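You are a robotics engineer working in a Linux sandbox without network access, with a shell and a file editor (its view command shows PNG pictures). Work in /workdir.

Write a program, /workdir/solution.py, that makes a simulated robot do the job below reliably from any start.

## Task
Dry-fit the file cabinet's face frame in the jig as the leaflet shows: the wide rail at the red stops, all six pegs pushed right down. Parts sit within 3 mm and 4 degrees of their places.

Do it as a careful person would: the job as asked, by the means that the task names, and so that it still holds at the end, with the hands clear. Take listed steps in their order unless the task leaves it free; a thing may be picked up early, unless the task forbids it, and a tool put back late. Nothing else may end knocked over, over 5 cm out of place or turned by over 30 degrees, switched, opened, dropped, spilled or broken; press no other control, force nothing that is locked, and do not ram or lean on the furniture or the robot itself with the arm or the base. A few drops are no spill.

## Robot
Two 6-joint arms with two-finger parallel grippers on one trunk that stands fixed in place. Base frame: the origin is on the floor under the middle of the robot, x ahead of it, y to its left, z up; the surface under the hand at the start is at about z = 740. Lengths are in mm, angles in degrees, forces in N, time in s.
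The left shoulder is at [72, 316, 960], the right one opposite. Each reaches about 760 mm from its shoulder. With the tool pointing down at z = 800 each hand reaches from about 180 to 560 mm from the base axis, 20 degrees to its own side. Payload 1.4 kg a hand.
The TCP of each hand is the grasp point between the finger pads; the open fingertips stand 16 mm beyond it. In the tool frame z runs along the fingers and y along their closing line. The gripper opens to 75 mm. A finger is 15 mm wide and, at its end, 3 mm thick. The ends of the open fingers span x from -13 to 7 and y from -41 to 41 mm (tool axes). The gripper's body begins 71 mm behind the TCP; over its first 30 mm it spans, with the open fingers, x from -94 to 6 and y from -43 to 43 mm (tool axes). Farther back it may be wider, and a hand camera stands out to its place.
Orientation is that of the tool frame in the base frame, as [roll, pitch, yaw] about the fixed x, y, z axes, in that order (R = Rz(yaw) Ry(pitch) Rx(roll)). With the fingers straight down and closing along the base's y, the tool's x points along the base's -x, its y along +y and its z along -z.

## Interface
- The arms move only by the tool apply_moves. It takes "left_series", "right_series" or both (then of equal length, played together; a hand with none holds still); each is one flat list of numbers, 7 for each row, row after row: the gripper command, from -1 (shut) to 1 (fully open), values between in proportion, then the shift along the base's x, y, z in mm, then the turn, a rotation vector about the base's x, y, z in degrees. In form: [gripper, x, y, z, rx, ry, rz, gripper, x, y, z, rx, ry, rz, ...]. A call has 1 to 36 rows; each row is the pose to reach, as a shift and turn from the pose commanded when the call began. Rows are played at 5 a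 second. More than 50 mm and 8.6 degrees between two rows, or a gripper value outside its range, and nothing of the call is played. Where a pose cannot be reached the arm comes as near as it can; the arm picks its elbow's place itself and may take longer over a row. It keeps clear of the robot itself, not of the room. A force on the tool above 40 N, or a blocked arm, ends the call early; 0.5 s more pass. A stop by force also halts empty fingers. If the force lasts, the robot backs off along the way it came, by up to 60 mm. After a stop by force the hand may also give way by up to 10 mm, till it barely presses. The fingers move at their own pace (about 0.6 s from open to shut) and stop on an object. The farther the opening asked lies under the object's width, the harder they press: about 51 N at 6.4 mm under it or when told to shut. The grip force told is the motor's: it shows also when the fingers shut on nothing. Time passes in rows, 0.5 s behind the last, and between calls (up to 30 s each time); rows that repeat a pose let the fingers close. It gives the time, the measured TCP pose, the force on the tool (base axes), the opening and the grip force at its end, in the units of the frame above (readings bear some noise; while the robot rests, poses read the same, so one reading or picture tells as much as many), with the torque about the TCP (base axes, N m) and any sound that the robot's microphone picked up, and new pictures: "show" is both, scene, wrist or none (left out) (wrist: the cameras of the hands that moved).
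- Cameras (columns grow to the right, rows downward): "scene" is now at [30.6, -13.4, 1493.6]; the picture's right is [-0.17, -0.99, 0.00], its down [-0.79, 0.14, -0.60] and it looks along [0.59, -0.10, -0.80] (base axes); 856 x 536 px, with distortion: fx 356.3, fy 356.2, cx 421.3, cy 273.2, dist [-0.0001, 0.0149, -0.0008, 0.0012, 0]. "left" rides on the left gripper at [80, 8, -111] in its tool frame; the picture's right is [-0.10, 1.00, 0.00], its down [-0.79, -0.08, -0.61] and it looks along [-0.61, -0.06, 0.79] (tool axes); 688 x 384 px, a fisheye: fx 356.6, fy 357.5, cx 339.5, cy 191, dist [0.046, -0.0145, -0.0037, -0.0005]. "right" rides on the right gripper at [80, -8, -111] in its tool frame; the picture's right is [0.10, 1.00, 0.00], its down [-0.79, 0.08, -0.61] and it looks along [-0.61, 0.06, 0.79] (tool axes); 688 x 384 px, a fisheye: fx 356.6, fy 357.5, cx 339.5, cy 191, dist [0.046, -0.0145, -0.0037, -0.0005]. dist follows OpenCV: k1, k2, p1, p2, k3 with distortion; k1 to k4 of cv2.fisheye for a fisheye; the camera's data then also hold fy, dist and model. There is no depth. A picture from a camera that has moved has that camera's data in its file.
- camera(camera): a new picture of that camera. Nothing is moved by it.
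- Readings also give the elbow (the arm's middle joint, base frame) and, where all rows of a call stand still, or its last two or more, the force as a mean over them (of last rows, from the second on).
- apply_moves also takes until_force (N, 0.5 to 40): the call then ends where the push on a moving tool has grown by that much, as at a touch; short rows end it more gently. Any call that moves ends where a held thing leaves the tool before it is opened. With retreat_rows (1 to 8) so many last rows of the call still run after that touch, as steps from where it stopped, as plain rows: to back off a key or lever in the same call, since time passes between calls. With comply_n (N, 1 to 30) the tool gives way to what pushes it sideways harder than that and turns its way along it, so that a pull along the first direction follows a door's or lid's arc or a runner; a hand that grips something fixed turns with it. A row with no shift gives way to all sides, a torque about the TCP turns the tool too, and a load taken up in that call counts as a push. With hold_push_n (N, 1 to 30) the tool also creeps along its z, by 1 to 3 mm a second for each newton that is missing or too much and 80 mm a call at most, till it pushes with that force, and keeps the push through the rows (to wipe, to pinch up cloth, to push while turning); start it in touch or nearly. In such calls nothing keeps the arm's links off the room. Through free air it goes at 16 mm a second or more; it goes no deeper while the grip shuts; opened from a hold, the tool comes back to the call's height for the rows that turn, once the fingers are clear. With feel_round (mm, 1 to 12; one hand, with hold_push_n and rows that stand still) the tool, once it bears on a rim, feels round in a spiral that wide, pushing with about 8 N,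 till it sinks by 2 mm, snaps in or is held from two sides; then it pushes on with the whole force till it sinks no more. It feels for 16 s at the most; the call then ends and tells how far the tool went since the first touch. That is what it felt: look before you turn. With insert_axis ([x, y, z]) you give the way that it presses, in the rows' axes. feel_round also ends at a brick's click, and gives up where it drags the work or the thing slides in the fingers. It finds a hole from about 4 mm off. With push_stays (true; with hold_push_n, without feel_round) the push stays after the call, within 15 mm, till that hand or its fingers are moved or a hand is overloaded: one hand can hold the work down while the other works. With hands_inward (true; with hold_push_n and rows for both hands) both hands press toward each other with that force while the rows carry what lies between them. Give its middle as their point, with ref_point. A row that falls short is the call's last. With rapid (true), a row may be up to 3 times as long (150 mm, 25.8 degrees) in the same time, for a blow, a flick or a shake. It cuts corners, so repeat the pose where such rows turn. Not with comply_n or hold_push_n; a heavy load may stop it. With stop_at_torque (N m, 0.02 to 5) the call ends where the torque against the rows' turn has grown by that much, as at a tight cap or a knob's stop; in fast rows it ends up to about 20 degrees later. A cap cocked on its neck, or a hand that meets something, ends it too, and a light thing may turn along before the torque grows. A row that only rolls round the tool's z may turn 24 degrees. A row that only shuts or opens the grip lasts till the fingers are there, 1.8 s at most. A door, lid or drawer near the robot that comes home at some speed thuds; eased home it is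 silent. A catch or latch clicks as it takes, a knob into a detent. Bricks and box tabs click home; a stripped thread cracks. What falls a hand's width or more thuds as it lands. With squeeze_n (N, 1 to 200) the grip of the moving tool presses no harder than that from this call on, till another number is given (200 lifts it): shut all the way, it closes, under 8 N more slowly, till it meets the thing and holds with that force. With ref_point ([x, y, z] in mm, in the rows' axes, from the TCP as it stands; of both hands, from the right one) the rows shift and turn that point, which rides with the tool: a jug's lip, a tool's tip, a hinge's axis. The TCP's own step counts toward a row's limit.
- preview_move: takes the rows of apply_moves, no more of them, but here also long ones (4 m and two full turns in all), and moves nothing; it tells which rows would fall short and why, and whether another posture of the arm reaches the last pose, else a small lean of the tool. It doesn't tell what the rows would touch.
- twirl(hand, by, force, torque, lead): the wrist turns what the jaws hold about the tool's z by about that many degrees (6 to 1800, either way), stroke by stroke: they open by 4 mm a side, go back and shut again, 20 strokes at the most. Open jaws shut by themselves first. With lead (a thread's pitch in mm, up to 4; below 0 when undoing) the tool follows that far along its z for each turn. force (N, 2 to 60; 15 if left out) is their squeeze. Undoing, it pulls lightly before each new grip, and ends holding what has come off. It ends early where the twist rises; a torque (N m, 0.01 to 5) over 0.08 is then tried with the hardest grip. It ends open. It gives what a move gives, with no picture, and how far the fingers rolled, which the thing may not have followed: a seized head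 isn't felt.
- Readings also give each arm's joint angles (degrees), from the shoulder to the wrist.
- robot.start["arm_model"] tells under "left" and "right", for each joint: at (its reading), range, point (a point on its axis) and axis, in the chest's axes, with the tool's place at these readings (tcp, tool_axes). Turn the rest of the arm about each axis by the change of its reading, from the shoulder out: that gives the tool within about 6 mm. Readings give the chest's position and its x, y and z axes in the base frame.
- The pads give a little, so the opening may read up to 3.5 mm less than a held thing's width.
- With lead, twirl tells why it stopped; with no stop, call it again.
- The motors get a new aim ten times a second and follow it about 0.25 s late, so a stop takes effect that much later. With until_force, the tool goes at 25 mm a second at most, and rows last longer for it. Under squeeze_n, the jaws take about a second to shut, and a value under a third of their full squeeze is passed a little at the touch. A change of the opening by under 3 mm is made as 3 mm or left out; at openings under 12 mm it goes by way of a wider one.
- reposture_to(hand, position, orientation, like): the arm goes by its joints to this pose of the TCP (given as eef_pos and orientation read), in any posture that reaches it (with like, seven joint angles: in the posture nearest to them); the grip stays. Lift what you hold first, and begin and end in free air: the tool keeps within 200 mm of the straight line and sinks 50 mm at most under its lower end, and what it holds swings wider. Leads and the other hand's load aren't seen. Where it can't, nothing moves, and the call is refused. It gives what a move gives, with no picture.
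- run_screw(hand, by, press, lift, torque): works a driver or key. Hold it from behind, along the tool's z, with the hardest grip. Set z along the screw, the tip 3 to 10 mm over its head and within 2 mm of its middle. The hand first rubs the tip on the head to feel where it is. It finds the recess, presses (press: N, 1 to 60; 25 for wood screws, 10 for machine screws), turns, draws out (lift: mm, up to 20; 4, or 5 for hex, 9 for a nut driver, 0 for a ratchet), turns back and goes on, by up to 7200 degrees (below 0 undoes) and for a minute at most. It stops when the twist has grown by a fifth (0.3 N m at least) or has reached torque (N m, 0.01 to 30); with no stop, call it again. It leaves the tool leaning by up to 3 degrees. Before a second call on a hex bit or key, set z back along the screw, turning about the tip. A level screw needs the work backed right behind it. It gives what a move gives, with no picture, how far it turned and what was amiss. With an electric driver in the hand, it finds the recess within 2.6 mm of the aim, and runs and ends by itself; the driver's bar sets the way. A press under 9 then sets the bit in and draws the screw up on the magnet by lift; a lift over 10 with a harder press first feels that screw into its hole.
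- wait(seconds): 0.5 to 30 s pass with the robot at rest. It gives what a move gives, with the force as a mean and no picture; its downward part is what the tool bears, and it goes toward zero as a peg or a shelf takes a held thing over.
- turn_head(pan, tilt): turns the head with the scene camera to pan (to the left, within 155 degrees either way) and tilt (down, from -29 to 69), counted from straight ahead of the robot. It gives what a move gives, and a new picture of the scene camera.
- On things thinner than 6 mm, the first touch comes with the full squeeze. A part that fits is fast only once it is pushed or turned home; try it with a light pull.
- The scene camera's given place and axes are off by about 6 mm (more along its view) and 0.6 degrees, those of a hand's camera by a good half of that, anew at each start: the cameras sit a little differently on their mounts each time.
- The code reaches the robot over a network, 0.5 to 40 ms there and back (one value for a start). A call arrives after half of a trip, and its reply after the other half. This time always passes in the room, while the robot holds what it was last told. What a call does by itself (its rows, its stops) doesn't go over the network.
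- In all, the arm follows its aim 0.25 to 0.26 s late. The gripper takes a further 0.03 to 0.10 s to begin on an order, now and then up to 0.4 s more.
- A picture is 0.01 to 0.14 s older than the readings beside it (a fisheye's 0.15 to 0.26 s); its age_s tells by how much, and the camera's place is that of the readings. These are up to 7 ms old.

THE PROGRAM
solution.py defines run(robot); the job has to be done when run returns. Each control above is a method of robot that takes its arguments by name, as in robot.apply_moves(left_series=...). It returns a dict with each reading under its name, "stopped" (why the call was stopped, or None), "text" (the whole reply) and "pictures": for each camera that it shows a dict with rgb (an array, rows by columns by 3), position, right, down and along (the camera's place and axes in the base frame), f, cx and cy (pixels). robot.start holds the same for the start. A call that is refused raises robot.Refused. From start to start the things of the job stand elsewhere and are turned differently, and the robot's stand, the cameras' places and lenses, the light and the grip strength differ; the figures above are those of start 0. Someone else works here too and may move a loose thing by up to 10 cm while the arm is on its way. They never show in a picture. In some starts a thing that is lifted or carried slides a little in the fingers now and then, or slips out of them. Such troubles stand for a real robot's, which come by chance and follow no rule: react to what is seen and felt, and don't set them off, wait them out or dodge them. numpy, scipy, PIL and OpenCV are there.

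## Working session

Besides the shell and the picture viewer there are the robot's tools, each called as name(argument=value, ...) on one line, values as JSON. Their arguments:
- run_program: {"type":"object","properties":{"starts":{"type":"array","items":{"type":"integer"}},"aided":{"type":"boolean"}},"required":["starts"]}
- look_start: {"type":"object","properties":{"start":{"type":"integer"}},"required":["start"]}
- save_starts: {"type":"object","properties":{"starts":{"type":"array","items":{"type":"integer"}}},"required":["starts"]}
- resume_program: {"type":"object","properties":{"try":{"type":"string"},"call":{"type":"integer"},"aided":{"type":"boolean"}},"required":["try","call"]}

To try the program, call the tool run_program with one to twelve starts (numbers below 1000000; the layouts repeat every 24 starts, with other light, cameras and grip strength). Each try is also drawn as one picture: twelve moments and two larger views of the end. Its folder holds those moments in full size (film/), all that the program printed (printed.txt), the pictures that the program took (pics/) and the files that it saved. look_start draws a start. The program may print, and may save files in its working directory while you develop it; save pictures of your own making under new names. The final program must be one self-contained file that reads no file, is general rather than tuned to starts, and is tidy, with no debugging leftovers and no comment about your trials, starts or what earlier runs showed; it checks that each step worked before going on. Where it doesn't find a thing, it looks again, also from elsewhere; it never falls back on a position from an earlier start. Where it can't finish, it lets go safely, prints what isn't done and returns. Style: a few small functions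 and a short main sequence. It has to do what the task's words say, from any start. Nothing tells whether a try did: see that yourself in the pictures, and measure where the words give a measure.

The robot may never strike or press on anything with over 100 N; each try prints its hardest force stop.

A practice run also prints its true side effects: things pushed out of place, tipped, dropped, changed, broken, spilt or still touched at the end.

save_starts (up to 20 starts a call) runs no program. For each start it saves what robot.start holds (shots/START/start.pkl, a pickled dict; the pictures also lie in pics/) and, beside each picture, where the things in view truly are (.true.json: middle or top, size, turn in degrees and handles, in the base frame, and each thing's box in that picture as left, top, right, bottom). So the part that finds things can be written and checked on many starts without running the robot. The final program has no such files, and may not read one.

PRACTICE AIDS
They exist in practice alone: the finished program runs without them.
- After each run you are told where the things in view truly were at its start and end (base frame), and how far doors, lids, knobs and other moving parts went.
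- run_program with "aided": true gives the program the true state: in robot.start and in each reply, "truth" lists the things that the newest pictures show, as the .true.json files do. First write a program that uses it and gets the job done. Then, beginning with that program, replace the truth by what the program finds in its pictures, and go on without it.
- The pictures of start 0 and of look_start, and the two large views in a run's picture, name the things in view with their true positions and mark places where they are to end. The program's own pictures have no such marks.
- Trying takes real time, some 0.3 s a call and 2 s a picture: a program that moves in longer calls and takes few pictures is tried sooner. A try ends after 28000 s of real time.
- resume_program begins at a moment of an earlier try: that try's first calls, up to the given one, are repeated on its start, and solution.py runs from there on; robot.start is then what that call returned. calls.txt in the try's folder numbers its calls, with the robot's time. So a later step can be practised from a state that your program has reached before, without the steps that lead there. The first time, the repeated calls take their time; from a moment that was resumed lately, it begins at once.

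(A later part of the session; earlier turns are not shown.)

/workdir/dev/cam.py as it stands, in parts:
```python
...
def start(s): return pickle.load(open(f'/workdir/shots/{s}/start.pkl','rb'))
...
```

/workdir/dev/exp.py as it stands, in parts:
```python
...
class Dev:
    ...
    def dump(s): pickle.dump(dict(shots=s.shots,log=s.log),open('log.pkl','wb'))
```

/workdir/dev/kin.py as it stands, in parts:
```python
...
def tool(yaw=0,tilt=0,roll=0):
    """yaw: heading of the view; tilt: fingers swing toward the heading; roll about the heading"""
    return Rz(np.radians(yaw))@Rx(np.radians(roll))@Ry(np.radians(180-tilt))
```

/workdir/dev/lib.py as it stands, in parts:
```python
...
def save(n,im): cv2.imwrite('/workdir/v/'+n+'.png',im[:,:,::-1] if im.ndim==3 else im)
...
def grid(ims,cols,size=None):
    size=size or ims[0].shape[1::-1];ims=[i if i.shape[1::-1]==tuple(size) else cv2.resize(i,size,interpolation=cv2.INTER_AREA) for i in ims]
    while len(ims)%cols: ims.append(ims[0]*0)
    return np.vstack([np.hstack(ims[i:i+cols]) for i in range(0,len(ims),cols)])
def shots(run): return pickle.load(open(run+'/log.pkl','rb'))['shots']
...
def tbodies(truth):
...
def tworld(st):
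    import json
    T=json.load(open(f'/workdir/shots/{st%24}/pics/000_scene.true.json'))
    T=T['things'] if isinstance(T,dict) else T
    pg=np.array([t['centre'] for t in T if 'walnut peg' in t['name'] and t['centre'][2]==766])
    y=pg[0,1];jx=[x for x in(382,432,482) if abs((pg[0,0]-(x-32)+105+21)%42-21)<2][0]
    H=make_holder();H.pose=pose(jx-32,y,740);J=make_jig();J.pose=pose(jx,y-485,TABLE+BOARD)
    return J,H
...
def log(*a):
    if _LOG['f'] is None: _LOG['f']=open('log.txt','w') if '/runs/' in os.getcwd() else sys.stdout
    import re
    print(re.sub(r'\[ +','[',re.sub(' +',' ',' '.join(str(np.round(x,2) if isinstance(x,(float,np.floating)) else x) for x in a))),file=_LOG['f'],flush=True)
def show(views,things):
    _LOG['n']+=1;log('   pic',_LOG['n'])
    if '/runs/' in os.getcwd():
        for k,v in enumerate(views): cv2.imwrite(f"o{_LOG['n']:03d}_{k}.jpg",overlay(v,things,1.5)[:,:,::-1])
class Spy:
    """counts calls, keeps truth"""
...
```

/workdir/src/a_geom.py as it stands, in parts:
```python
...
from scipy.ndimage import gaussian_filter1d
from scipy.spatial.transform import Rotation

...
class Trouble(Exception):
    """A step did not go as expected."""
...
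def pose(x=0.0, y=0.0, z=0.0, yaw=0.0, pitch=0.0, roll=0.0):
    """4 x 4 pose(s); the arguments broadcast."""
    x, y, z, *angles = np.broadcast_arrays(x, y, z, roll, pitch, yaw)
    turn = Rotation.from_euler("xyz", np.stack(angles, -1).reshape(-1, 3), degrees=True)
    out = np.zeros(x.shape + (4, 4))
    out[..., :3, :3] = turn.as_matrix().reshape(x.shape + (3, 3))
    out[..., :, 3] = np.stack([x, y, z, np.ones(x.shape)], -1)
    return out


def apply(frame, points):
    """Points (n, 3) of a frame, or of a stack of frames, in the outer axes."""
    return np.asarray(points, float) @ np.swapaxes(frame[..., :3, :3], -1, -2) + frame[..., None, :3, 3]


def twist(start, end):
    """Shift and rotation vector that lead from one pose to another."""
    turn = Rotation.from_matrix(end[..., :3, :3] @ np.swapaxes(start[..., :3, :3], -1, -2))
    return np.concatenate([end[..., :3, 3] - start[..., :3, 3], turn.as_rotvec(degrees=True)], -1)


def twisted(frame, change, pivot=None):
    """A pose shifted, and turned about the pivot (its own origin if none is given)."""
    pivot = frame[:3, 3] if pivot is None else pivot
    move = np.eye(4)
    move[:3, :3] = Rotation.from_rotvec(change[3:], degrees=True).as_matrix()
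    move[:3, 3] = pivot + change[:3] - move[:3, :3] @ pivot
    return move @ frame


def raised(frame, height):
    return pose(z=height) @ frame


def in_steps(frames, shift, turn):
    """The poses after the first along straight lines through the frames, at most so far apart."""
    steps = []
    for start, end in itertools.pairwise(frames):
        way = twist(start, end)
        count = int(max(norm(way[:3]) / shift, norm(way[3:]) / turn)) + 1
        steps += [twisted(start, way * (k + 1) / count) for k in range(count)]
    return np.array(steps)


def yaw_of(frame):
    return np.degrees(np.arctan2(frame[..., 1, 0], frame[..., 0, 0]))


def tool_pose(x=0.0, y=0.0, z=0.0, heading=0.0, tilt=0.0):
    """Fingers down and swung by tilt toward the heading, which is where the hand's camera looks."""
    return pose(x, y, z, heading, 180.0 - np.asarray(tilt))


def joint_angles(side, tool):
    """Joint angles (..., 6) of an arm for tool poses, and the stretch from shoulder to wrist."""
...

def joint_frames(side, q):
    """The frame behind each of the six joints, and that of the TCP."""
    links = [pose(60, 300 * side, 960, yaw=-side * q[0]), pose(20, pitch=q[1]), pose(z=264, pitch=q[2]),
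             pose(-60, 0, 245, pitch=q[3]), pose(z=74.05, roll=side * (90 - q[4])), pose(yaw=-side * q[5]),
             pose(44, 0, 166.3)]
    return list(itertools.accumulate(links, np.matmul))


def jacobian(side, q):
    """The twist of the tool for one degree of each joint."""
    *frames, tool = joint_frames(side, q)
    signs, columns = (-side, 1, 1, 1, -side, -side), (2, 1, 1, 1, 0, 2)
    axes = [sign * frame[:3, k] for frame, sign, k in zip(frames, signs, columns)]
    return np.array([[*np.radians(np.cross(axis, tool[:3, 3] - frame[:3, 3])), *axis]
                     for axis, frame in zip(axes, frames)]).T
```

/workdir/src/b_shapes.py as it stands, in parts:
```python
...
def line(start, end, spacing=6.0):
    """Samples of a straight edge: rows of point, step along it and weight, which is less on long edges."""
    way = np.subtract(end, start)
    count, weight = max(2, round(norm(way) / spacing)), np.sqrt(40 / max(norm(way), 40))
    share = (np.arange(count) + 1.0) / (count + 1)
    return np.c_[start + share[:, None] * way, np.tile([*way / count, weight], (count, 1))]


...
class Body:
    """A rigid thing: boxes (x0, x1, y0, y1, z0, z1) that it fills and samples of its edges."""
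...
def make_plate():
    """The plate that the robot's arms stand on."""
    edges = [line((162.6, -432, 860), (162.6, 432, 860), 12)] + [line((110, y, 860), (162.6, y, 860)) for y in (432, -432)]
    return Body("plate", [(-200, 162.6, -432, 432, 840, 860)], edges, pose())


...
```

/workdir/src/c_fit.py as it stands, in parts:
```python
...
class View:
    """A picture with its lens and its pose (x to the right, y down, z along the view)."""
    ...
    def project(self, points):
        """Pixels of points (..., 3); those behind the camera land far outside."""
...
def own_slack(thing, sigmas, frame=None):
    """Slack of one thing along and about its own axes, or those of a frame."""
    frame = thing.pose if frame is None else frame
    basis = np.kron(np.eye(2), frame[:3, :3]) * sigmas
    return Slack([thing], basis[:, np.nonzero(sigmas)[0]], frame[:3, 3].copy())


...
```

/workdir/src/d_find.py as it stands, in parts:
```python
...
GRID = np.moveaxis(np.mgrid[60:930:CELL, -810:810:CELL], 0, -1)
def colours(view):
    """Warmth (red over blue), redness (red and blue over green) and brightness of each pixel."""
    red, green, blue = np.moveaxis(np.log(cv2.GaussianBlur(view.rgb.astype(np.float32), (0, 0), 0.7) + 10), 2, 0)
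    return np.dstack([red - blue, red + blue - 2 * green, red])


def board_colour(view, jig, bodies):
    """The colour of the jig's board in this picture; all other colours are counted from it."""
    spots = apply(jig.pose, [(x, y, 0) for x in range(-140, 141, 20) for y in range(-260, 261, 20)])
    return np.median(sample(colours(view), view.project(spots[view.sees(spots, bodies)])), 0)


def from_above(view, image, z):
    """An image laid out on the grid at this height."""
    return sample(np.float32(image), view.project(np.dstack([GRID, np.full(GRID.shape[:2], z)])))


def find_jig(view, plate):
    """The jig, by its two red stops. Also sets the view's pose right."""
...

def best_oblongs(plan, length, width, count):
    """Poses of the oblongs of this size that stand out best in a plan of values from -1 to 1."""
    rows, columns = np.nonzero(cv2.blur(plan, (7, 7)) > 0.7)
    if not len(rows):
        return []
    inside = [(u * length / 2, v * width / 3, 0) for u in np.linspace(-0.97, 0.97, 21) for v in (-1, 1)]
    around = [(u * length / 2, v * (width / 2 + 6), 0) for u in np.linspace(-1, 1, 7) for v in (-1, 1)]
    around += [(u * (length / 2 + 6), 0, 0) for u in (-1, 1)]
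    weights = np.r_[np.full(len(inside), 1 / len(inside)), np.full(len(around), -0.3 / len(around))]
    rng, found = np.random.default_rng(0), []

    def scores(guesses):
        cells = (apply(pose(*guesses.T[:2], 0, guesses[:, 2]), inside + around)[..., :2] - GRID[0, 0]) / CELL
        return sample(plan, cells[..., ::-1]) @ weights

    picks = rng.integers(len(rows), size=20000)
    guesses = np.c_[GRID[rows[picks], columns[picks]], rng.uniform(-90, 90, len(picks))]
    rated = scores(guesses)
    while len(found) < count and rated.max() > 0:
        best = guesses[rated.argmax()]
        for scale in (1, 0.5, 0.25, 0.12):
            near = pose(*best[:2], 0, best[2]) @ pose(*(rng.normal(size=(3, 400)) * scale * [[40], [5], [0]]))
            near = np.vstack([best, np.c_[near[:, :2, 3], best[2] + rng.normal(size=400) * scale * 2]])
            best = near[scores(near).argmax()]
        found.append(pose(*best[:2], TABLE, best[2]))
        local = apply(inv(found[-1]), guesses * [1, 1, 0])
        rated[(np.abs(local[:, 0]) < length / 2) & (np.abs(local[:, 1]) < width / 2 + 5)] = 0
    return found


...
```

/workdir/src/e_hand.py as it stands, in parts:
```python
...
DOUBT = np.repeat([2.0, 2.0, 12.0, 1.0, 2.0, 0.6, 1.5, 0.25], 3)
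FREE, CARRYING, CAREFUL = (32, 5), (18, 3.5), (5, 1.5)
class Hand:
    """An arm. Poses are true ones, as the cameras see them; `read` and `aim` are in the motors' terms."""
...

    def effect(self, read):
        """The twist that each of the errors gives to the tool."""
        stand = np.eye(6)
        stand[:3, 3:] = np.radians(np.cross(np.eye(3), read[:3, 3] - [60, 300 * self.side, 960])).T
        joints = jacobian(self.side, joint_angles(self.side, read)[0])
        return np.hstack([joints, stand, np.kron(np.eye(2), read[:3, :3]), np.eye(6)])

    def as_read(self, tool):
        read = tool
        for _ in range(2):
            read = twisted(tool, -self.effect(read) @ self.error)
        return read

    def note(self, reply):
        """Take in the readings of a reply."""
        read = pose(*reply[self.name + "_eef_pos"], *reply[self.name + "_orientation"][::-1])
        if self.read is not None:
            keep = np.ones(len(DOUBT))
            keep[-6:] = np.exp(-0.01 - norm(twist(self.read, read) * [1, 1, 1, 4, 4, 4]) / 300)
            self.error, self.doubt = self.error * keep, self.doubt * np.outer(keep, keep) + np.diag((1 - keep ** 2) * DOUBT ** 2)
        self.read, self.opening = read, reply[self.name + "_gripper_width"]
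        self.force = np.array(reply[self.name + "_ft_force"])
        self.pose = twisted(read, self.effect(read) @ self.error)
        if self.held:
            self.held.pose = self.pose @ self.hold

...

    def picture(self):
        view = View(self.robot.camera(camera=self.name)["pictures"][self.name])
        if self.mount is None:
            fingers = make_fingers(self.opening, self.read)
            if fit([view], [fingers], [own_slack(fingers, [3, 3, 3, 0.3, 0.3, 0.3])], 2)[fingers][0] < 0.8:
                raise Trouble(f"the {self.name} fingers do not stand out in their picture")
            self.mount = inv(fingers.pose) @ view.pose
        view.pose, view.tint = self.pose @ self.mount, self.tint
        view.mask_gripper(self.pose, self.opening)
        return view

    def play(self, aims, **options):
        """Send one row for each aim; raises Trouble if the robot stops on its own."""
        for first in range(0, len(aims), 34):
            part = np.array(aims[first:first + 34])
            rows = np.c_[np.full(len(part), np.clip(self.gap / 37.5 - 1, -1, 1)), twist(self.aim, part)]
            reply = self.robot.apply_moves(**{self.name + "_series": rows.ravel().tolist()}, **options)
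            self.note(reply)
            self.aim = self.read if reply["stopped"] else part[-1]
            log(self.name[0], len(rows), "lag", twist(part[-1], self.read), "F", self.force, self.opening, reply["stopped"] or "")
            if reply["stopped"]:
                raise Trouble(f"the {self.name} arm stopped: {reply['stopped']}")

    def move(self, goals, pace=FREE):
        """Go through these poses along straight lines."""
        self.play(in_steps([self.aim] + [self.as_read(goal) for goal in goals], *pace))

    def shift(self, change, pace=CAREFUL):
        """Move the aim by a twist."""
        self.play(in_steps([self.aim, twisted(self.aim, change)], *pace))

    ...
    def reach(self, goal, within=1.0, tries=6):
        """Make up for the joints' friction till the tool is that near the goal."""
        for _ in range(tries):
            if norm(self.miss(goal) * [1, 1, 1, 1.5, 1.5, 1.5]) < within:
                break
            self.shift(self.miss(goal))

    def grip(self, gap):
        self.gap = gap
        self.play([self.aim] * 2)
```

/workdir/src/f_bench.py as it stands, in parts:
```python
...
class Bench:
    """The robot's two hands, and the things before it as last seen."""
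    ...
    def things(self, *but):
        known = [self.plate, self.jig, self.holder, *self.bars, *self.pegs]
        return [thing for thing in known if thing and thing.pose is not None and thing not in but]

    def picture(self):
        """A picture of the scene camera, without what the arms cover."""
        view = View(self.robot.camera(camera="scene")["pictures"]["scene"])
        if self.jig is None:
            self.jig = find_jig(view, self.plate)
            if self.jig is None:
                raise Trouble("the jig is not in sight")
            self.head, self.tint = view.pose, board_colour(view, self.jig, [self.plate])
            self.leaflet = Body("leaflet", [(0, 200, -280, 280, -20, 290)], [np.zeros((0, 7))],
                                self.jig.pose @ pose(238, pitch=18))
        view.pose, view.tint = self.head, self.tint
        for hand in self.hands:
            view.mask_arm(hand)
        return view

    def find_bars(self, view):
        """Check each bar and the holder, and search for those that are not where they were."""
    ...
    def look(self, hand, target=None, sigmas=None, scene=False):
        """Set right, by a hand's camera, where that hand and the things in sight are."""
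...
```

View /workdir/v/a.png

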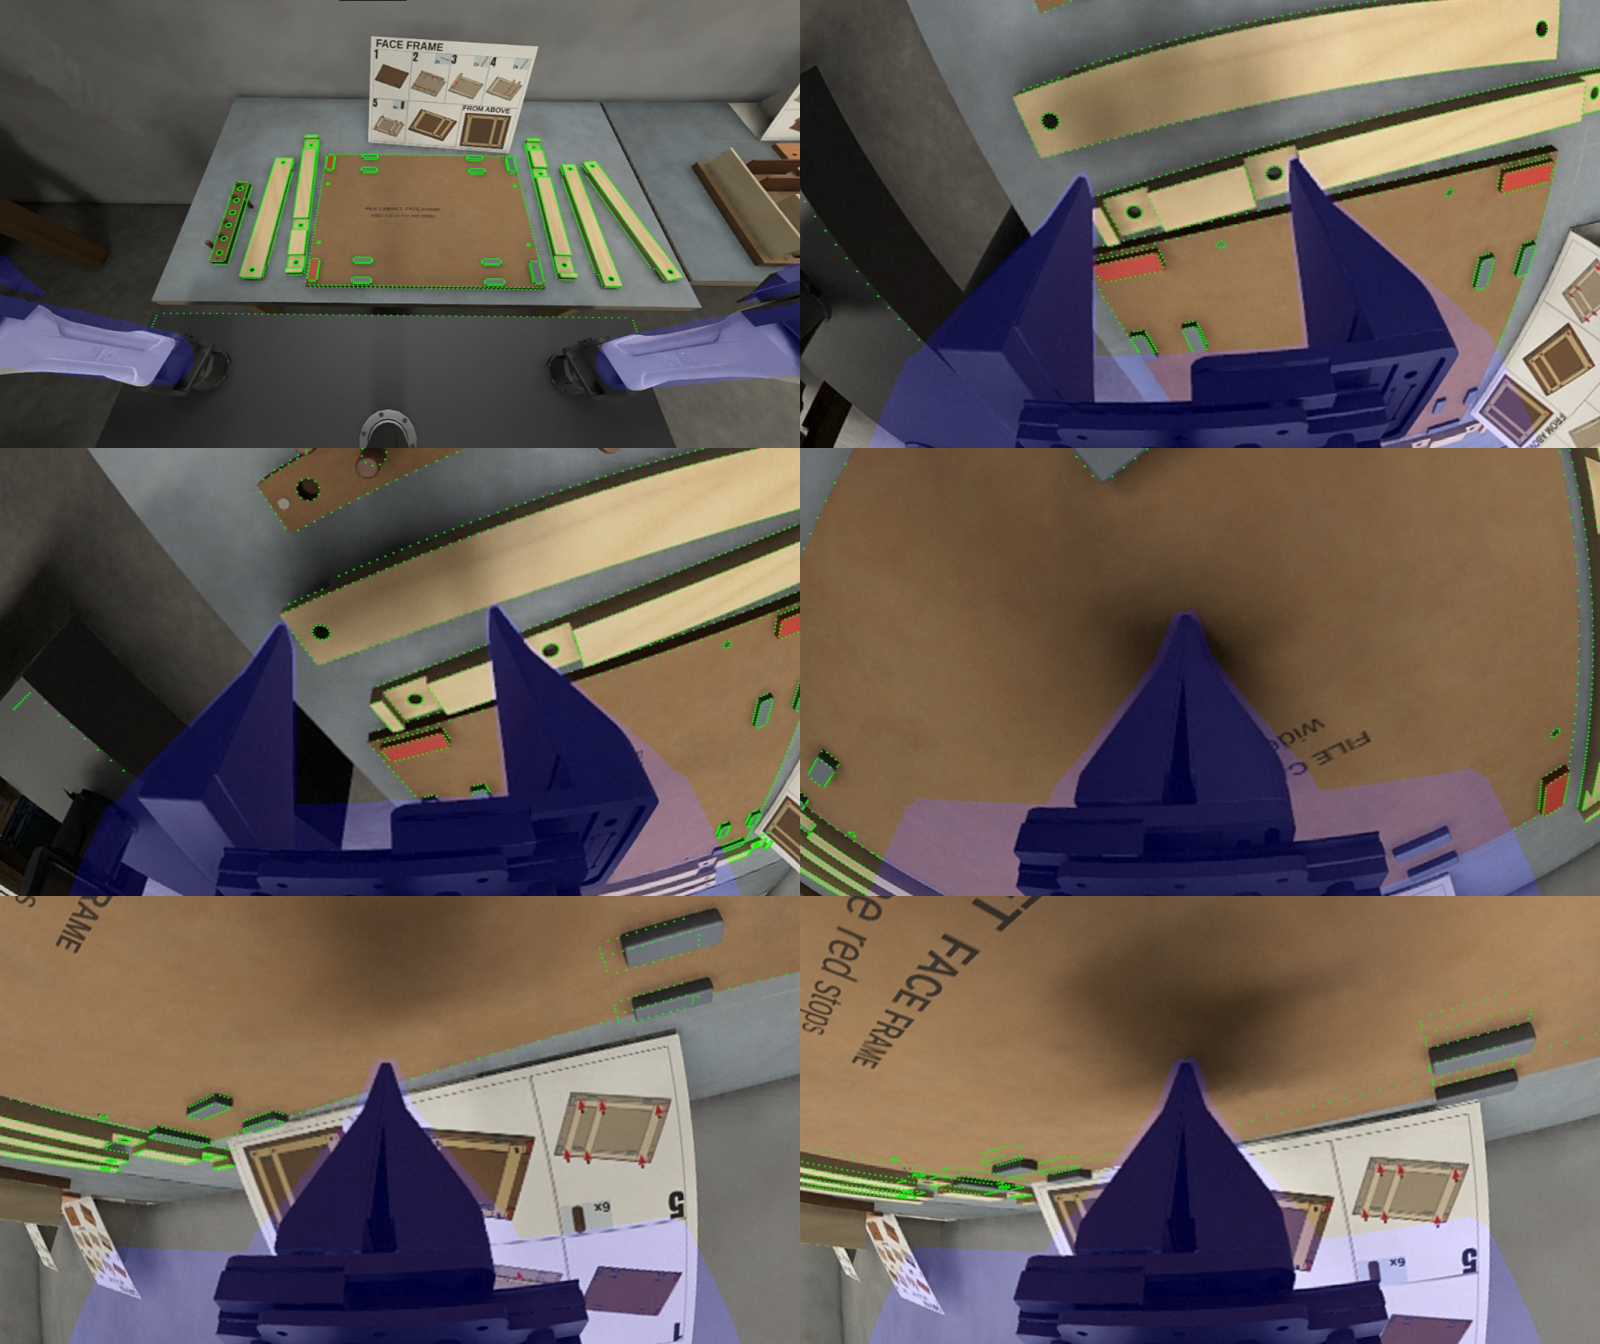

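```bash
cd /workdir; ls runs/010_start0/pics | head; grep -n -i "short" runs/010_start0/calls.txt | head -3; head -12 runs/010_start0/calls.txt | cut -c1-200; python3 - <<'E'
import sys;sys.path.insert(0,'dev')
from lib import *
import json
fs=sorted(glob.glob('runs/010_start0/pics/*left.png'));print(fs[:6])
ims=[]
for f,e in zip(fs[1:4],([1.97,9.85,1.02,1.8,-4.58,-0.33],[2.14,8.07,3.76,2.34,-4.27,-0.9],[2.16,10.87,3.39,2.8,-4.36,-0.98])):
    p=json.load(open(f[:-3]+'json'));p['rgb']=cv2.imread(f)[:,:,::-1].copy();v=View(p)
    J,H=tworld(0);W=[J,H]+[b for b in tbodies(shots('runs/009_start0')[0]['truth'])]
    fit([v],W,[own_slack(v,[12,12,12,3,3,3])],3)
    im=cv2.resize((255*(v.rgb/255.)**.5).astype(np.uint8),None,fx=2,fy=2)
    for z in (860,840,820,800,780,760):
        P=np.vstack([line((162.6,-432,z),(162.6,432,z),10)[:,:3],line((-100,432,z),(162.6,432,z),10)[:,:3]])
        for u in v.project(P): cv2.circle(im,np.int32(u*2).tolist(),1,(0,255,0) if z%40 else (255,0,0),-1)
    ims.append(im[:,:800])
save('a',grid(ims[1:],2))
E
```

```text
000_left.json
000_left.png
000_right.json
000_right.png
000_scene.json
000_scene.png
004_scene.json
004_scene.png
005_scene.json
005_scene.png
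1 3.6 s apply_moves
2 7.5 s apply_moves
3 8.7 s turn_head
4 8.7 s camera
5 19.8 s apply_moves
6 19.8 s camera
7 27.3 s apply_moves
8 27.4 s camera
9 29.6 s apply_moves
10 29.6 s camera
11 35.2 s apply_moves
12 36.2 s apply_moves
['runs/010_start0/pics/000_left.png', 'runs/010_start0/pics/008_left.png', 'runs/010_start0/pics/011_left.png', 'runs/010_start0/pics/013_left.png', 'runs/010_start0/pics/021_left.png', 'runs/010_start0/pics/031_left.png']
```

View /workdir/v/a.png

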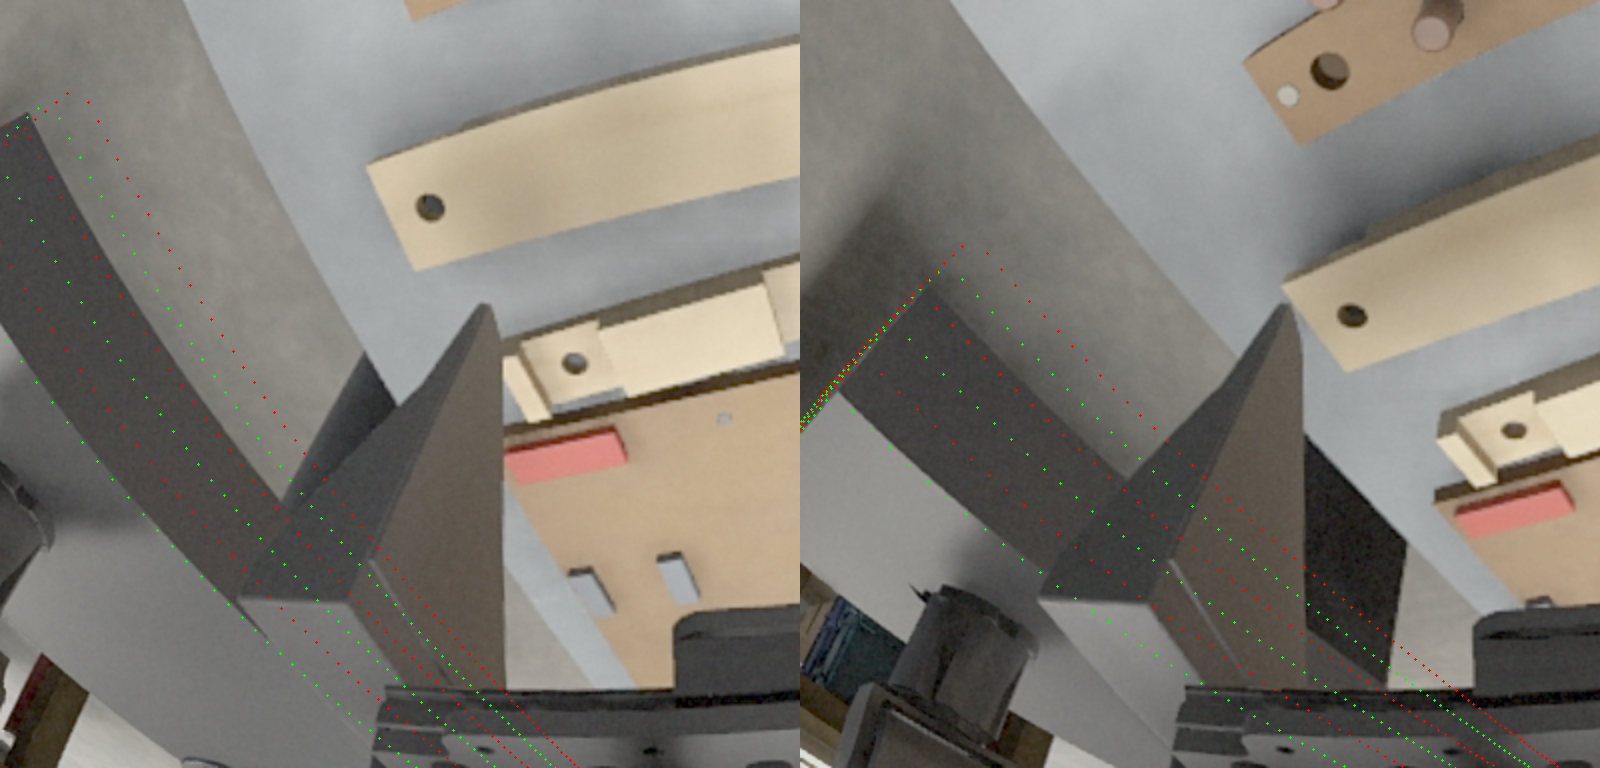

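```bash
cd /workdir; sed -i 's/(-200, 162.6, -432, 432, 840, 860)/(-200, 162.6, -432, 432, 795, 860)/' src/b_shapes.py
grep -h -A12 leaflet shots/*/pics/000_*.true.json | tr -d ' \n' | sed 's/"name"/\n/g' | grep face | cut -c1-200 | head -5
cat > /tmp/l1.py <<'E'
import sys;sys.path.insert(0,'/workdir/dev')
from lib import *
from scipy.optimize import least_squares
for st in (0,2,3,5,6,7,8,9,10,11):
    S=shots(f'runs/009_start{st}');J,H=tworld(st);B=tbodies(S[0]['truth']);v=View(S[0]['pic']);K=[J,H,make_plate()]+B
    fit([v],K,[own_slack(v,[4,4,6,.4,.4,.4])],3);v.tint=board_colour(v,J,K)
    w,r,l=np.moveaxis(colours(v)-v.tint,2,0)
    m=np.uint8((l>.12)&(w<-.3));n,lab,stt,c=cv2.connectedComponentsWithStats(cv2.morphologyEx(m,cv2.MORPH_OPEN,np.ones((2,2))))
    u=v.project(apply(J.pose,[(300,0,100)]))[0];k=max(range(1,n),key=lambda k:stt[k,4]*(norm(c[k]-u)<120))
    hull=cv2.convexHull(np.argwhere(lab==k)[:,::-1].astype(np.int32))[:,0]
    q=np.array([hull[np.argmax(hull@d)] for d in ((-1,1),(1,1),(1,-1),(-1,-1))])
    def res(p): return np.r_[(v.project(apply(pose(p[0],p[1],740,p[2]),[(0,p[3],0),(0,-p[3],0),(p[4],-p[3],p[5]),(p[4],p[3],p[5])]))-q).ravel()]
    o=least_squares(res,[J.pose[0,3]+260,J.pose[1,3],0,205,90,266]);print(st,o.x-[*J.pose[:2,3],0,0,0,0],abs(o.fun).max().round(1),l[lab==k].mean().round(2),w[lab==k].mean().round(2))
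E
python3 /tmp/l1.py
```

```text
0 [266.51 -60.6   -5.04 209.56 143.78 261.58] 0.2 0.28 -0.46
2 [255.04  69.43  -0.09 209.7  147.45 257.84] 0.1 0.25 -0.46
3 [261.81 -16.11  -0.06 209.4  146.49 260.63] 0.2 0.28 -0.47
5 [256.27  14.81  -2.42 210.15 150.7  256.7 ] 0.4 0.28 -0.45
6 [277.51 -71.97  -0.15 208.29 146.77 259.35] 0.1 0.26 -0.46
7 [269.06 -59.45  -5.44 210.51 151.09 258.96] 0.3 0.27 -0.46
8 [267.56  74.14   0.91 208.88 143.31 258.94] 0.2 0.27 -0.47
9 [300.06 -71.97   0.4  211.25 153.18 257.6 ] 0.4 0.32 -0.48
10 [279.75 -40.85  -0.47 210.34 153.05 256.57] 0.2 0.27 -0.47
11 [267.54  -1.1   -0.65 209.09 144.87 261.85] 0.3 0.27 -0.46
```

```bash
cd /workdir; python3 - <<'E'
s=open('src/d_find.py').read()
s=s.replace('''def best_oblongs''','''def find_leaflet(view, jig):
    """The leaflet as an obstacle, by the lower corners of its white face; else all the room behind the jig."""
    warmth, _, light = np.moveaxis(colours(view) - view.tint, 2, 0)
    white = np.uint8(from_above(view, (light > 0.1) & (np.abs(warmth + 0.43) < 0.13), TABLE) > 0.5)
    _, labels, sizes, _ = cv2.connectedComponentsWithStats(white)
    at, half = jig.pose @ pose(235, z=-BOARD), 300
    for label in 1 + np.nonzero(sizes[1:, 4] > 500)[0]:
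        cells = GRID[labels == label]
        a, b = (cells[np.argmax(cells @ way)] for way in ([-1, 0.3], [-1, -0.3]))
        if abs(norm(a - b) - 420) < 25 and abs(a[1] + b[1] - 2 * jig.pose[1, 3]) < 400:
            at, half = pose(*(a + b) / 2, TABLE, np.degrees(np.arctan2(*(a - b)[::-1])) - 90), norm(a - b) / 2 + 3
    return Body("leaflet", [(0, 200, -half, half, 0, 300)], [np.zeros((0, 7))], at @ pose(pitch=27))


def best_oblongs''')
open('src/d_find.py','w').write(s)
s=open('src/f_bench.py').read()
s=s.replace('''            self.leaflet = Body("leaflet", [(0, 200, -280, 280, -20, 290)], [np.zeros((0, 7))],
                                self.jig.pose @ pose(238, pitch=18))
''','')
open('src/f_bench.py','w').write(s)
s=open('src/e_hand.py').read()
s=s.replace('''    def picture(self):
''','''    def picture(self):
        self.note(self.robot.wait(seconds=0.5))
''')
open('src/e_hand.py','w').write(s)
E
python3 - <<'E'
import sys;sys.path.insert(0,'/workdir/dev')
from lib import *
for st in (0,2,3,5,6,7,8,9,10,11):
    S=shots(f'/workdir/runs/009_start{st}');v=View(S[0]['pic']);P=make_plate();J=find_jig(v,P);v.tint=board_colour(v,J,[P]);L=find_leaflet(v,J);print(st,L.pose[:2,3]-J.pose[:2,3],yaw_of(L.pose).round(1),L.width.round(),end=' | ')
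E
cat > solution.py <<'E'
import sys; sys.path.insert(0,'/workdir/dev')
from lib import *
def jgo(h,goal):
    q0=joint_angles(h.side,h.aim)[0];q1=joint_angles(h.side,h.as_read(goal))[0];n=int(np.abs(q1-q0).max()/3.5+2)
    h.play([joint_frames(h.side,q0+(q1-q0)*k/n)[-1] for k in range(1,n+1)])
class Spy2(Spy):
    def __getattr__(s,k):
        f=Spy.__getattr__(s,k)
        def g(**kw): s.last=f(**kw);return s.last
        return g
def run(robot):
    robot=Spy2(robot);B=Bench(robot);L,R=B.hands;D=[]
    for h in B.hands: jgo(h,tool_pose(130,540*h.side,1000,70*h.side))
    robot.turn_head(pan=0,tilt=60);v=B.picture();B.find_bars(v);show([v],B.things())
    jgo(L,tool_pose(340,250,930,-10));B.look(L)
    L.grip(0)
    for x,y,hd,t in ((400,60,-30,0),(560,40,-30,30),(350,100,30,0)):
        g=tool_pose(x,y,775,hd,t);jgo(L,raised(g,60));B.look(L);L.move([g],CAREFUL);L.reach(g);B.look(L)
        a=L.aim
        for d in ([0,0,-15,0,0,0],[0,0,-30,0,0,0],[0,0,-50,0,0,0],[10,0,-50,0,0,0],[-10,0,-50,0,0,0],[0,10,-50,0,0,0],[0,-10,-50,0,0,0],[0,0,-50,0,0,4],[0,0,-50,0,0,-4],[0,0,-70,0,0,0]):
            L.play(in_steps([L.aim,twisted(a,np.array(d,float))],5,2));L.note(robot.wait(seconds=1));r=robot.last
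            D.append((L.aim,L.read,r['left_mean force'],r['left_moment']));log('P',L.pose[:3,3],r['left_mean force'],r['left_moment'])
        B.look(L);L.move([g],CAREFUL)
        L.play([L.aim]*25,hold_push_n=12);log(robot.text[:300].replace('\n',' '),robot.text[-500:].replace('\n',' '));log(L.pose[:3,3])
        L.play([L.aim]);log(L.pose[:3,3]);L.shift(np.array([0,0,20.,0,0,0]));log(L.pose[:3,3]);L.shift(np.array([0,0,40.,0,0,0]));L.aim=L.read
    L.move([tool_pose(330,330,900,-100,0)]);L.move([tool_pose(330,330,900,-140,0)]);log(robot.text[:400].replace('\n',' '),robot.text[-500:].replace('\n',' '));log([k for k in robot.last if not k.startswith(('left','right'))])
    pickle.dump(D,open('D.pkl','wb'))
E
```

```text
0 [269.66 -58.7 ] -5.4 422.0 | 2 [257.62  73.74] 0.0 423.0 | 3 [263.55 -14.86] 0.0 426.0 | 5 [256.26  17.96] -3.3 424.0 | 6 [281.07 -68.31] 0.0 423.0 | 7 [270.87 -58.51] -5.8 419.0 | 8 [266.51  79.45] 0.0 420.0 | 9 [300.18 -69.15] 0.8 423.0 | 10 [280.71 -36.76] -0.8 426.0 | 11 [268.32   2.46] -0.8 420.0 | 
```

run_program(starts=[0], aided=true)

```text
start 0: the program ran to its end; ended at 198 s after 121 calls; force stops 0; side effects: none; picture: runs/011_start0/film.png
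truly, at the start (base frame, mm): maple stile middle [537.0, 233.0, 750.0], turned -177.0 degrees; maple stile middle [533.0, -415.0, 750.0], turned -2.0 degrees; wide maple rail middle [478.0, 313.0, 749.0], turned -91.0 degrees; narrow maple rail middle [465.0, -501.0, 749.0], turned -90.0 degrees; narrow maple rail middle [482.0, -604.0, 749.0], turned -78.0 degrees; walnut peg middle [365.0, 429.0, 760.0], turned 2.0 degrees; walnut peg middle [387.0, 405.0, 766.0], turned -90.0 degrees; walnut peg middle [429.0, 405.0, 766.0], turned -90.0 degrees; walnut peg middle [500.0, 370.0, 760.0], turned 24.0 degrees; walnut peg middle [513.0, 405.0, 766.0], turned -90.0 degrees; walnut peg middle [555.0, 405.0, 766.0], turned -90.0 degrees
truly, at the end (base frame, mm): maple stile middle [537.0, 233.0, 750.0], turned -177.0 degrees; maple stile middle [533.0, -415.0, 750.0], turned -2.0 degrees; wide maple rail middle [478.0, 313.0, 749.0], turned -91.0 degrees; narrow maple rail middle [465.0, -501.0, 749.0], turned -90.0 degrees; narrow maple rail middle [482.0, -604.0, 749.0], turned -78.0 degrees; walnut peg middle [365.0, 429.0, 760.0], turned 2.0 degrees; walnut peg middle [387.0, 405.0, 766.0], turned -90.0 degrees; walnut peg middle [429.0, 405.0, 766.0], turned -90.0 degrees; walnut peg middle [500.0, 370.0, 760.0], turned 24.0 degrees; walnut peg middle [513.0, 405.0, 766.0], turned -90.0 degrees; walnut peg middle [555.0, 405.0, 766.0], turned -90.0 degrees
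```

```bash
cd /workdir; f=runs/011_start0/log.txt; grep -v -e '^ pic' -e '^l 1 ' $f | sed -n '4,48p' | cut -c1-200 | grep -v '^l [0-9] '; grep -A0 time_s $f | cut -c1-900 | sed -n '1p;4p'; tail -1 $f; python3 - <<'E'
import sys;sys.path.insert(0,'dev')
from lib import *
D=pickle.load(open('runs/011_start0/D.pkl','rb'));X=[];Y=[]
for aim,read,F,M in D:
    qa,qr=joint_angles(1,aim)[0],joint_angles(1,read)[0];J=jacobian(1,qr)
    tau=-(np.degrees(J[:3]).T@F/1000+J[3:].T@M);X.append(np.radians(qa-qr));Y.append(tau)
X,Y=np.array(X),np.array(Y)
for k in range(6):
    A=np.c_[X[:,k],np.kron(np.eye(3),np.ones((10,1)))];c=np.linalg.lstsq(A,Y[:,k],rcond=None)[0];print(k,c,np.std(A@c-Y[:,k]).round(3),np.degrees(X[:,k]).std().round(2))
E
```

```text
look left [1.88 9.28 0.69 1.8 -4.47 -0.48] {'jig': [0.96, 203.17], 'holder': [0.82, 87.9], 'stile': [0.86, 152.96], 'wide rail': [0.75, 45.13], 'narrow rail': [0.94, 16.4]}
l 13 lag [0.74 1.8 1.28 0.1 -0.4 -0.15] F [-5.2 3.2 -0.8] 0.0 
look left [0.18 2.77 -4.18 0.25 -4.72 -0.66] {'jig': [0.9, 127.59], 'stile': [0.95, 109.26], 'wide rail': [0.91, 21.32], 'narrow rail': [0.95, 13.31]}
l 11 lag [0.05 0.32 2.72 0.25 -0.1 0.01] F [-2.5 1.4 0.8] 0.0 
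look left [-0.62 3.06 -4.33 0.31 -4.73 -0.77] {'jig': [0.93, 86.22], 'stile': [0.99, 90.25], 'narrow rail': [1.0, 9.62]}
P [399.75 58.64 766.69] [0.8, -0.79, 3.78] [0.07, 0.01, 0.0]
P [399.97 58.96 766.3 ] [-1.45, 0.56, 8.41] [0.09, -0.06, 0.01]
P [399.28 58.34 765.89] [-1.86, 1.32, 16.82] [0.05, -0.16, -0.01]
P [400.92 59.03 766.08] [-5.61, 2.14, 16.37] [-0.02, -0.36, 0.01]
P [398.27 57.75 766.12] [2.39, 0.67, 16.21] [0.01, 0.05, -0.07]
P [400.58 60.24 765.99] [-3.76, 0.23, 16.56] [0.11, -0.22, 0.0]
P [398.79 56.74 766.03] [-3.4, 4.97, 15.74] [-0.17, -0.26, -0.01]
P [399.7 58.57 766.07] [1.53, -1.01, 16.42] [0.18, -0.08, -0.09]
P [398.9 57.27 765.93] [-2.79, 2.34, 15.86] [-0.11, -0.21, 0.08]
P [399.71 57.97 765.48] [-0.4, -0.05, 23.25] [0.02, -0.31, -0.14]
look left [-1.01 3.31 -2.83 0.22 -4.69 -0.88] {'jig': [0.93, 88.1], 'stile': [0.9, 62.97], 'narrow rail': [0.97, 10.28]}
l 15 lag [-2.27 -0.14 -5.19 -0.05 0.65 -0.46] F [2.2 0. -1.2] 0.0 
l 25 lag [-3.07 -0.84 -7.19 -0.2 0.39 -0.56] F [1.3 0. 14.1] 0.0 
time_s: 71.6 left_eef_pos: [397.9, 55.9, 770.5] left_orientation: [-177.1, -4.2, 150.2] left_ft_force: [1.3, 0.0, 14.1] left_mean force: [0.79, -0.37, 11.43] left_moment: [-0.04, -0.22, -0.07] left_gr
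[396.95 59.2 767.66]
[396.96 59.2 767.65]
[397.38 59.29 768.7 ]
look left [-3.01 2.23 4.04 0.62 -4.41 0.38] {'jig': [0.93, 189.68], 'stile': [0.97, 52.21], 'narrow rail': [0.95, 23.64]}
l 12 lag [1.79 -2.4 10.67 -0.25 -0.81 0.59] F [-7. 3.8 1.9] 0.0 
look left [-2.12 4.72 4.1 0.65 -4.27 0.44] {'jig': [0.93, 181.48], 'stile': [0.98, 16.79], 'narrow rail': [0.9, 22.28]}
P [561.29 41.45 768.32] [-1.05, 0.55, 1.61] [0.0, 0.0, 0.02]
P [561.51 41.65 767.81] [-3.08, 1.82, 6.7] [0.04, 0.0, 0.03]
time_s: 71.6 left_eef_pos: [397.9, 55.9, 770.5] left_orientation: [-177.1, -4.2, 150.2] left_ft_force: [1.3, 0.0, 14.1] left_mean force: [0.79, -0.37, 11.43] left_moment: [-0.04, -0.22, -0.07] left_gripper_width: 0.0 left_grip_force: 37.1 left_joint angles: [34.1, 57.7, 0.0, 68.0, 58.2, 86.8, 4.3] l , 999.9] right_orientation: [-179.8, -0.1, 110.3] right_ft_force: [0.1, 0.4, -0.4] right_mean force: [-0.04, 0.33, -0.15] right_moment: [-0.02, 0.04, 0.04] right_gripper_width: 75.0 right_grip_force: 0.0 right_joint angles: [-73.1, 5.0, 0.0, 94.8, 80.2, 90.2, -3.3] right_elbow: [73.0, -341.1, 1223.0] left joints allow a turn about the tool's z of: [120.0, -110.0] chest position: [-0.1, -0.1, 959.9] chest axes: [[1.0, 0.0, 0.0002], [0.0, 1.0, 0.0], [-0.0002, 0.0, 1.0]] head pan, tilt: [0.0, 60.0]
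--
['stopped', 'text', 'time_s', 'chest position', 'chest axes', 'head pan, tilt', 'truth', 'pictures']
0 [70.86  0.09  0.1   0.71] 0.122 0.41
1 [72.56  0.53 -1.01 -0.6 ] 0.543 1.65
2 [79.53 -0.4   1.03 -0.95] 0.533 0.99
3 [11.22 -0.03 -0.1   0.06] 0.433 2.72
4 [11.71  0.09  0.14  0.17] 0.112 0.74
5 [ 6.76 -0.    0.03  0.16] 0.044 0.62
```

```bash
cd /workdir; f=runs/011_start0/log.txt; tail -5 $f | cut -c1-1000; grep -c . $f; grep -n '^P' $f | sed -n '12,30p'
```

```text
l 9 lag [-4.29 -1.6 -36.3 0.24 0.33 -0.17] F [-0.3 -0.2 -1.7] 0.0 
l 26 lag [3.21 -1.4 1.9 -0.58 -0.1 0.34] F [3.2 -1.3 -0.7] 0.0 
l 8 lag [2.03 -2.49 2.85 1.1 1.07 18.1 ] F [0.3 0. 0.1] 0.0 
time_s: 197.8 left_eef_pos: [329.9, 313.1, 896.1] left_orientation: [-178.2, 4.4, 58.9] left_ft_force: [0.3, 0.0, 0.1] left_moment: [-0.01, -0.02, 0.06] left_gripper_width: 0.0 left_grip_force: 37.2 left_joint angles: [3.6, 1.3, 0.0, 122.2, 60.1, 86.9, -117.7] left_elbow: [85.8, 298.0, 1224.0] left hand out of reach, approached as far as the arm can: row 5 (row 5: joint 6 at its end (1 is at the s and 3.0 degrees) right_eef_pos: [130.1, -540.5, 999.7] right_orientation: [-179.9, -0.2, 110.2] right_ft_force: [-0.3, 0.2, -0.1] right_moment: [-0.01, 0.05, -0.02] right_gripper_width: 75.0 right_grip_force: 0.0 right_joint angles: [-73.1, 5.1, 0.0, 94.8, 80.3, 90.1, -3.3] right_elbow: [73.0, -342.0, 1223.1] left joints allow a turn about the tool's z of: [0.0, -250.0] chest position: [0.1, -0.1, 959.9] chest axes: [[1.0, 0.0, 0.0], [0.0, 1.0, 0.0], [0.0, 0.0, 1.0]] head pan, tilt: [0.0, 60.0]
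['stopped', 'text', 'time_s', 'chest position', 'chest axes', 'head pan, tilt', 'truth', 'pictures']
134
61:P [561.51 41.65 767.81] [-3.08, 1.82, 6.7] [0.04, 0.0, 0.03]
63:P [561.62 41.43 767.28] [-6.93, 3.77, 13.0] [0.04, -0.05, 0.01]
65:P [563.07 42.53 767.3 ] [-9.86, 4.38, 14.0] [0.12, -0.11, 0.06]
67:P [560.16 40.56 767.14] [-3.4, 2.7, 12.43] [0.0, -0.03, -0.08]
69:P [562.75 43.66 766.95] [-9.17, 3.33, 12.32] [0.07, -0.16, 0.04]
71:P [560.99 39.01 767.16] [-9.42, 6.51, 12.99] [-0.06, -0.09, -0.09]
73:P [562.04 42.03 767.07] [-3.98, 1.88, 12.7] [0.11, 0.02, -0.03]
75:P [563.09 41.63 767.01] [-7.1, 3.46, 12.57] [0.1, -0.06, 0.06]
77:P [562.27 40.12 766.4 ] [-11.93, 6.52, 20.23] [0.01, -0.08, -0.05]
101:P [350.38 98.72 766.4 ] [-1.01, 0.51, 5.15] [0.09, -0.08, -0.02]
103:P [349.97 98. 766.38] [-2.56, 1.94, 11.66] [0.15, -0.22, 0.0]
105:P [349.94 97.67 765.96] [-5.7, 5.19, 22.32] [0.18, -0.55, 0.06]
107:P [351.55 98. 766.06] [-2.92, 3.03, 21.34] [0.25, -0.35, 0.1]
109:P [349.89 98.16 766.36] [1.6, 4.83, 22.94] [0.08, -0.3, 0.02]
111:P [351.67 100.16 766.15] [-3.55, 1.86, 21.44] [0.23, -0.33, 0.05]
113:P [350.4 96.57 766.11] [-1.98, 7.57, 22.81] [-0.03, -0.43, 0.02]
115:P [350.88 97.62 766.07] [-2.0, 3.71, 22.41] [0.22, -0.37, -0.04]
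117:P [350.23 97.68 766.08] [-2.36, 4.54, 21.33] [0.06, -0.34, 0.12]
119:P [349.21 98.55 763.22] [-3.0, 5.48, 31.48] [0.23, -0.58, -0.04]
```

```bash
cd /workdir; python3 - <<'E'
s=open('src/a_geom.py').read()
a=s.index('def twisted');b=s.index('def raised')
s=s[:a]+'''def twisted(frame, change, pivot=None):
    """Pose(s) shifted, and turned about the pivot (their own origin if none is given)."""
    change = np.asarray(change, float)
    pivot = frame[..., :3, 3] if pivot is None else pivot
    turn = Rotation.from_rotvec(change[..., 3:].reshape(-1, 3), degrees=True).as_matrix().reshape(change.shape[:-1] + (3, 3))
    move = pose(*np.moveaxis(pivot + change[..., :3] - (turn @ pivot[..., None])[..., 0], -1, 0))
    move[..., :3, :3] = turn
    return move @ frame


'''+s[b:]
s=s.replace('''        steps += [twisted(start, way * (k + 1) / count) for k in range(count)]
    return np.array(steps)''','''        steps.append(twisted(start, np.outer(np.arange(1, count + 1) / count, way)))
    return np.concatenate(steps)''')
a=s.index('def joint_frames')
s=s[:a]+'''def joint_frames(side, q):
    """The frame behind each of the six joints, and that of the TCP."""
    q = np.moveaxis(q, -1, 0)
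    links = [pose(60, 300 * side, 960, yaw=-side * q[0]), pose(20, pitch=q[1]), pose(z=264, pitch=q[2]),
             pose(-60, 0, 245, pitch=q[3]), pose(z=74.05, roll=side * (90 - q[4])), pose(yaw=-side * q[5]),
             pose(44, 0, 166.3)]
    return list(itertools.accumulate(links, np.matmul))


def jacobian(side, q):
    """The twist of the tool for one degree of each joint."""
    *frames, tool = joint_frames(side, q)
    axes = [sign * frame[..., :3, k] for frame, sign, k in zip(frames, (-side, 1, 1, 1, -side, -side), (2, 1, 1, 1, 0, 2))]
    shifts = [np.radians(np.cross(axis, tool[..., :3, 3] - frame[..., :3, 3])) for axis, frame in zip(axes, frames)]
    return np.concatenate([np.stack(shifts, -1), np.stack(axes, -1)], -2)
'''
s=s.replace('''    turn = Rotation.from_euler("xyz", np.stack(angles, -1).reshape(-1, 3), degrees=True)
    out = np.zeros(x.shape + (4, 4))
    out[..., :3, :3] = turn.as_matrix().reshape(x.shape + (3, 3))
    out[..., :, 3] = np.stack([x, y, z, np.ones(x.shape)], -1)
    return out''','''    (cr, cp, cy), (sr, sp, sy) = np.cos(np.radians(angles)), np.sin(np.radians(angles))
    rows = [cy * cp, cy * sp * sr - sy * cr, cy * sp * cr + sy * sr, x,
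            sy * cp, sy * sp * sr + cy * cr, sy * sp * cr - cy * sr, y,
            -sp, cp * sr, cp * cr, z, 0 * x, 0 * x, 0 * x, 0 * x + 1]
    return np.stack(rows, -1).reshape(x.shape + (4, 4))''')
s=s.replace("from scipy.spatial","from scipy.optimize import linprog\nfrom scipy.spatial")
open('src/a_geom.py','w').write(s)

s=open('src/e_hand.py').read()
a=s.index('    def effect');b=s.index('    def note')
s=s[:a]+'''    def effect(self, read):
        """The twist that each of the errors gives to the tool, at one reading or a stack of them."""
        out = np.zeros(read.shape[:-2] + (6, len(DOUBT)))
        out[..., :6] = jacobian(self.side, joint_angles(self.side, read)[0])
        out[..., 6:12] = out[..., 18:] = np.eye(6)
        out[..., :3, 9:12] = np.radians(np.cross(read[..., None, :3, 3] - [60, 300 * self.side, 960], np.eye(3)))
        out[..., :3, 12:15] = out[..., 3:, 15:18] = read[..., :3, :3]
        return out

    def as_read(self, tool):
        """What the motors read when the tool is truly here."""
        return twisted(tool, -self.effect(twisted(tool, -self.effect(tool) @ self.error)) @ self.error)

'''+s[b:]
s=s.replace('''            self.aim = self.read if reply["stopped"] else part[-1]
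''','''            stop = reply["stopped"] or ("out of reach" in reply["text"] and "a pose is out of reach")
            self.aim = self.read if stop else part[-1]
''').replace('''reply["stopped"] or "")''','''stop or "")''').replace('''            if reply["stopped"]:
                raise Trouble(f"the {self.name} arm stopped: {reply['stopped']}")''','''            if stop:
                raise Trouble(f"the {self.name} arm stopped: {stop}")''')
open('src/e_hand.py','w').write(s)
E
python3 - <<'E'
import sys;sys.path.insert(0,'/workdir/dev')
from lib import *
class R: start=pickle.load(open('/workdir/shots/0/start.pkl','rb'))
h=Hand(R,'left');T=tool_pose(400,100,800,20,15)
e=h.effect(T);print(e[:,9:12]);print(np.radians(np.cross(np.eye(3),T[:3,3]-[60,300,960])).T)
print(abs(pose(1,2,3,10,20,30)[:3,:3]-Rotation.from_euler('xyz',[30,20,10],degrees=True).as_matrix()).max())
h.error=np.random.default_rng(0).normal(size=24)*DOUBT
r=h.as_read(T);print(twist(twisted(r,h.effect(r)@h.error),T))
Ts=tool_pose(400,np.linspace(0,300,20000),800,20,15);t=time.time();h.as_read(Ts);print(time.time()-t)
t=time.time();[h.as_read(T) for _ in range(100)];print((time.time()-t)/100)
E
```

```text
[[ 0.   -2.79  3.49]
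 [ 2.79 -0.    5.93]
 [-3.49 -5.93  0.  ]
 [ 1.    0.    0.  ]
 [ 0.    1.    0.  ]
 [ 0.    0.    1.  ]]
[[ 0.   -2.79  3.49]
 [ 2.79  0.    5.93]
 [-3.49 -5.93 -0.  ]]
2.220446049250313e-16
[-0.   -0.   -0.01 -0.   -0.    0.  ]
0.14985108375549316
0.0007357597351074219
```

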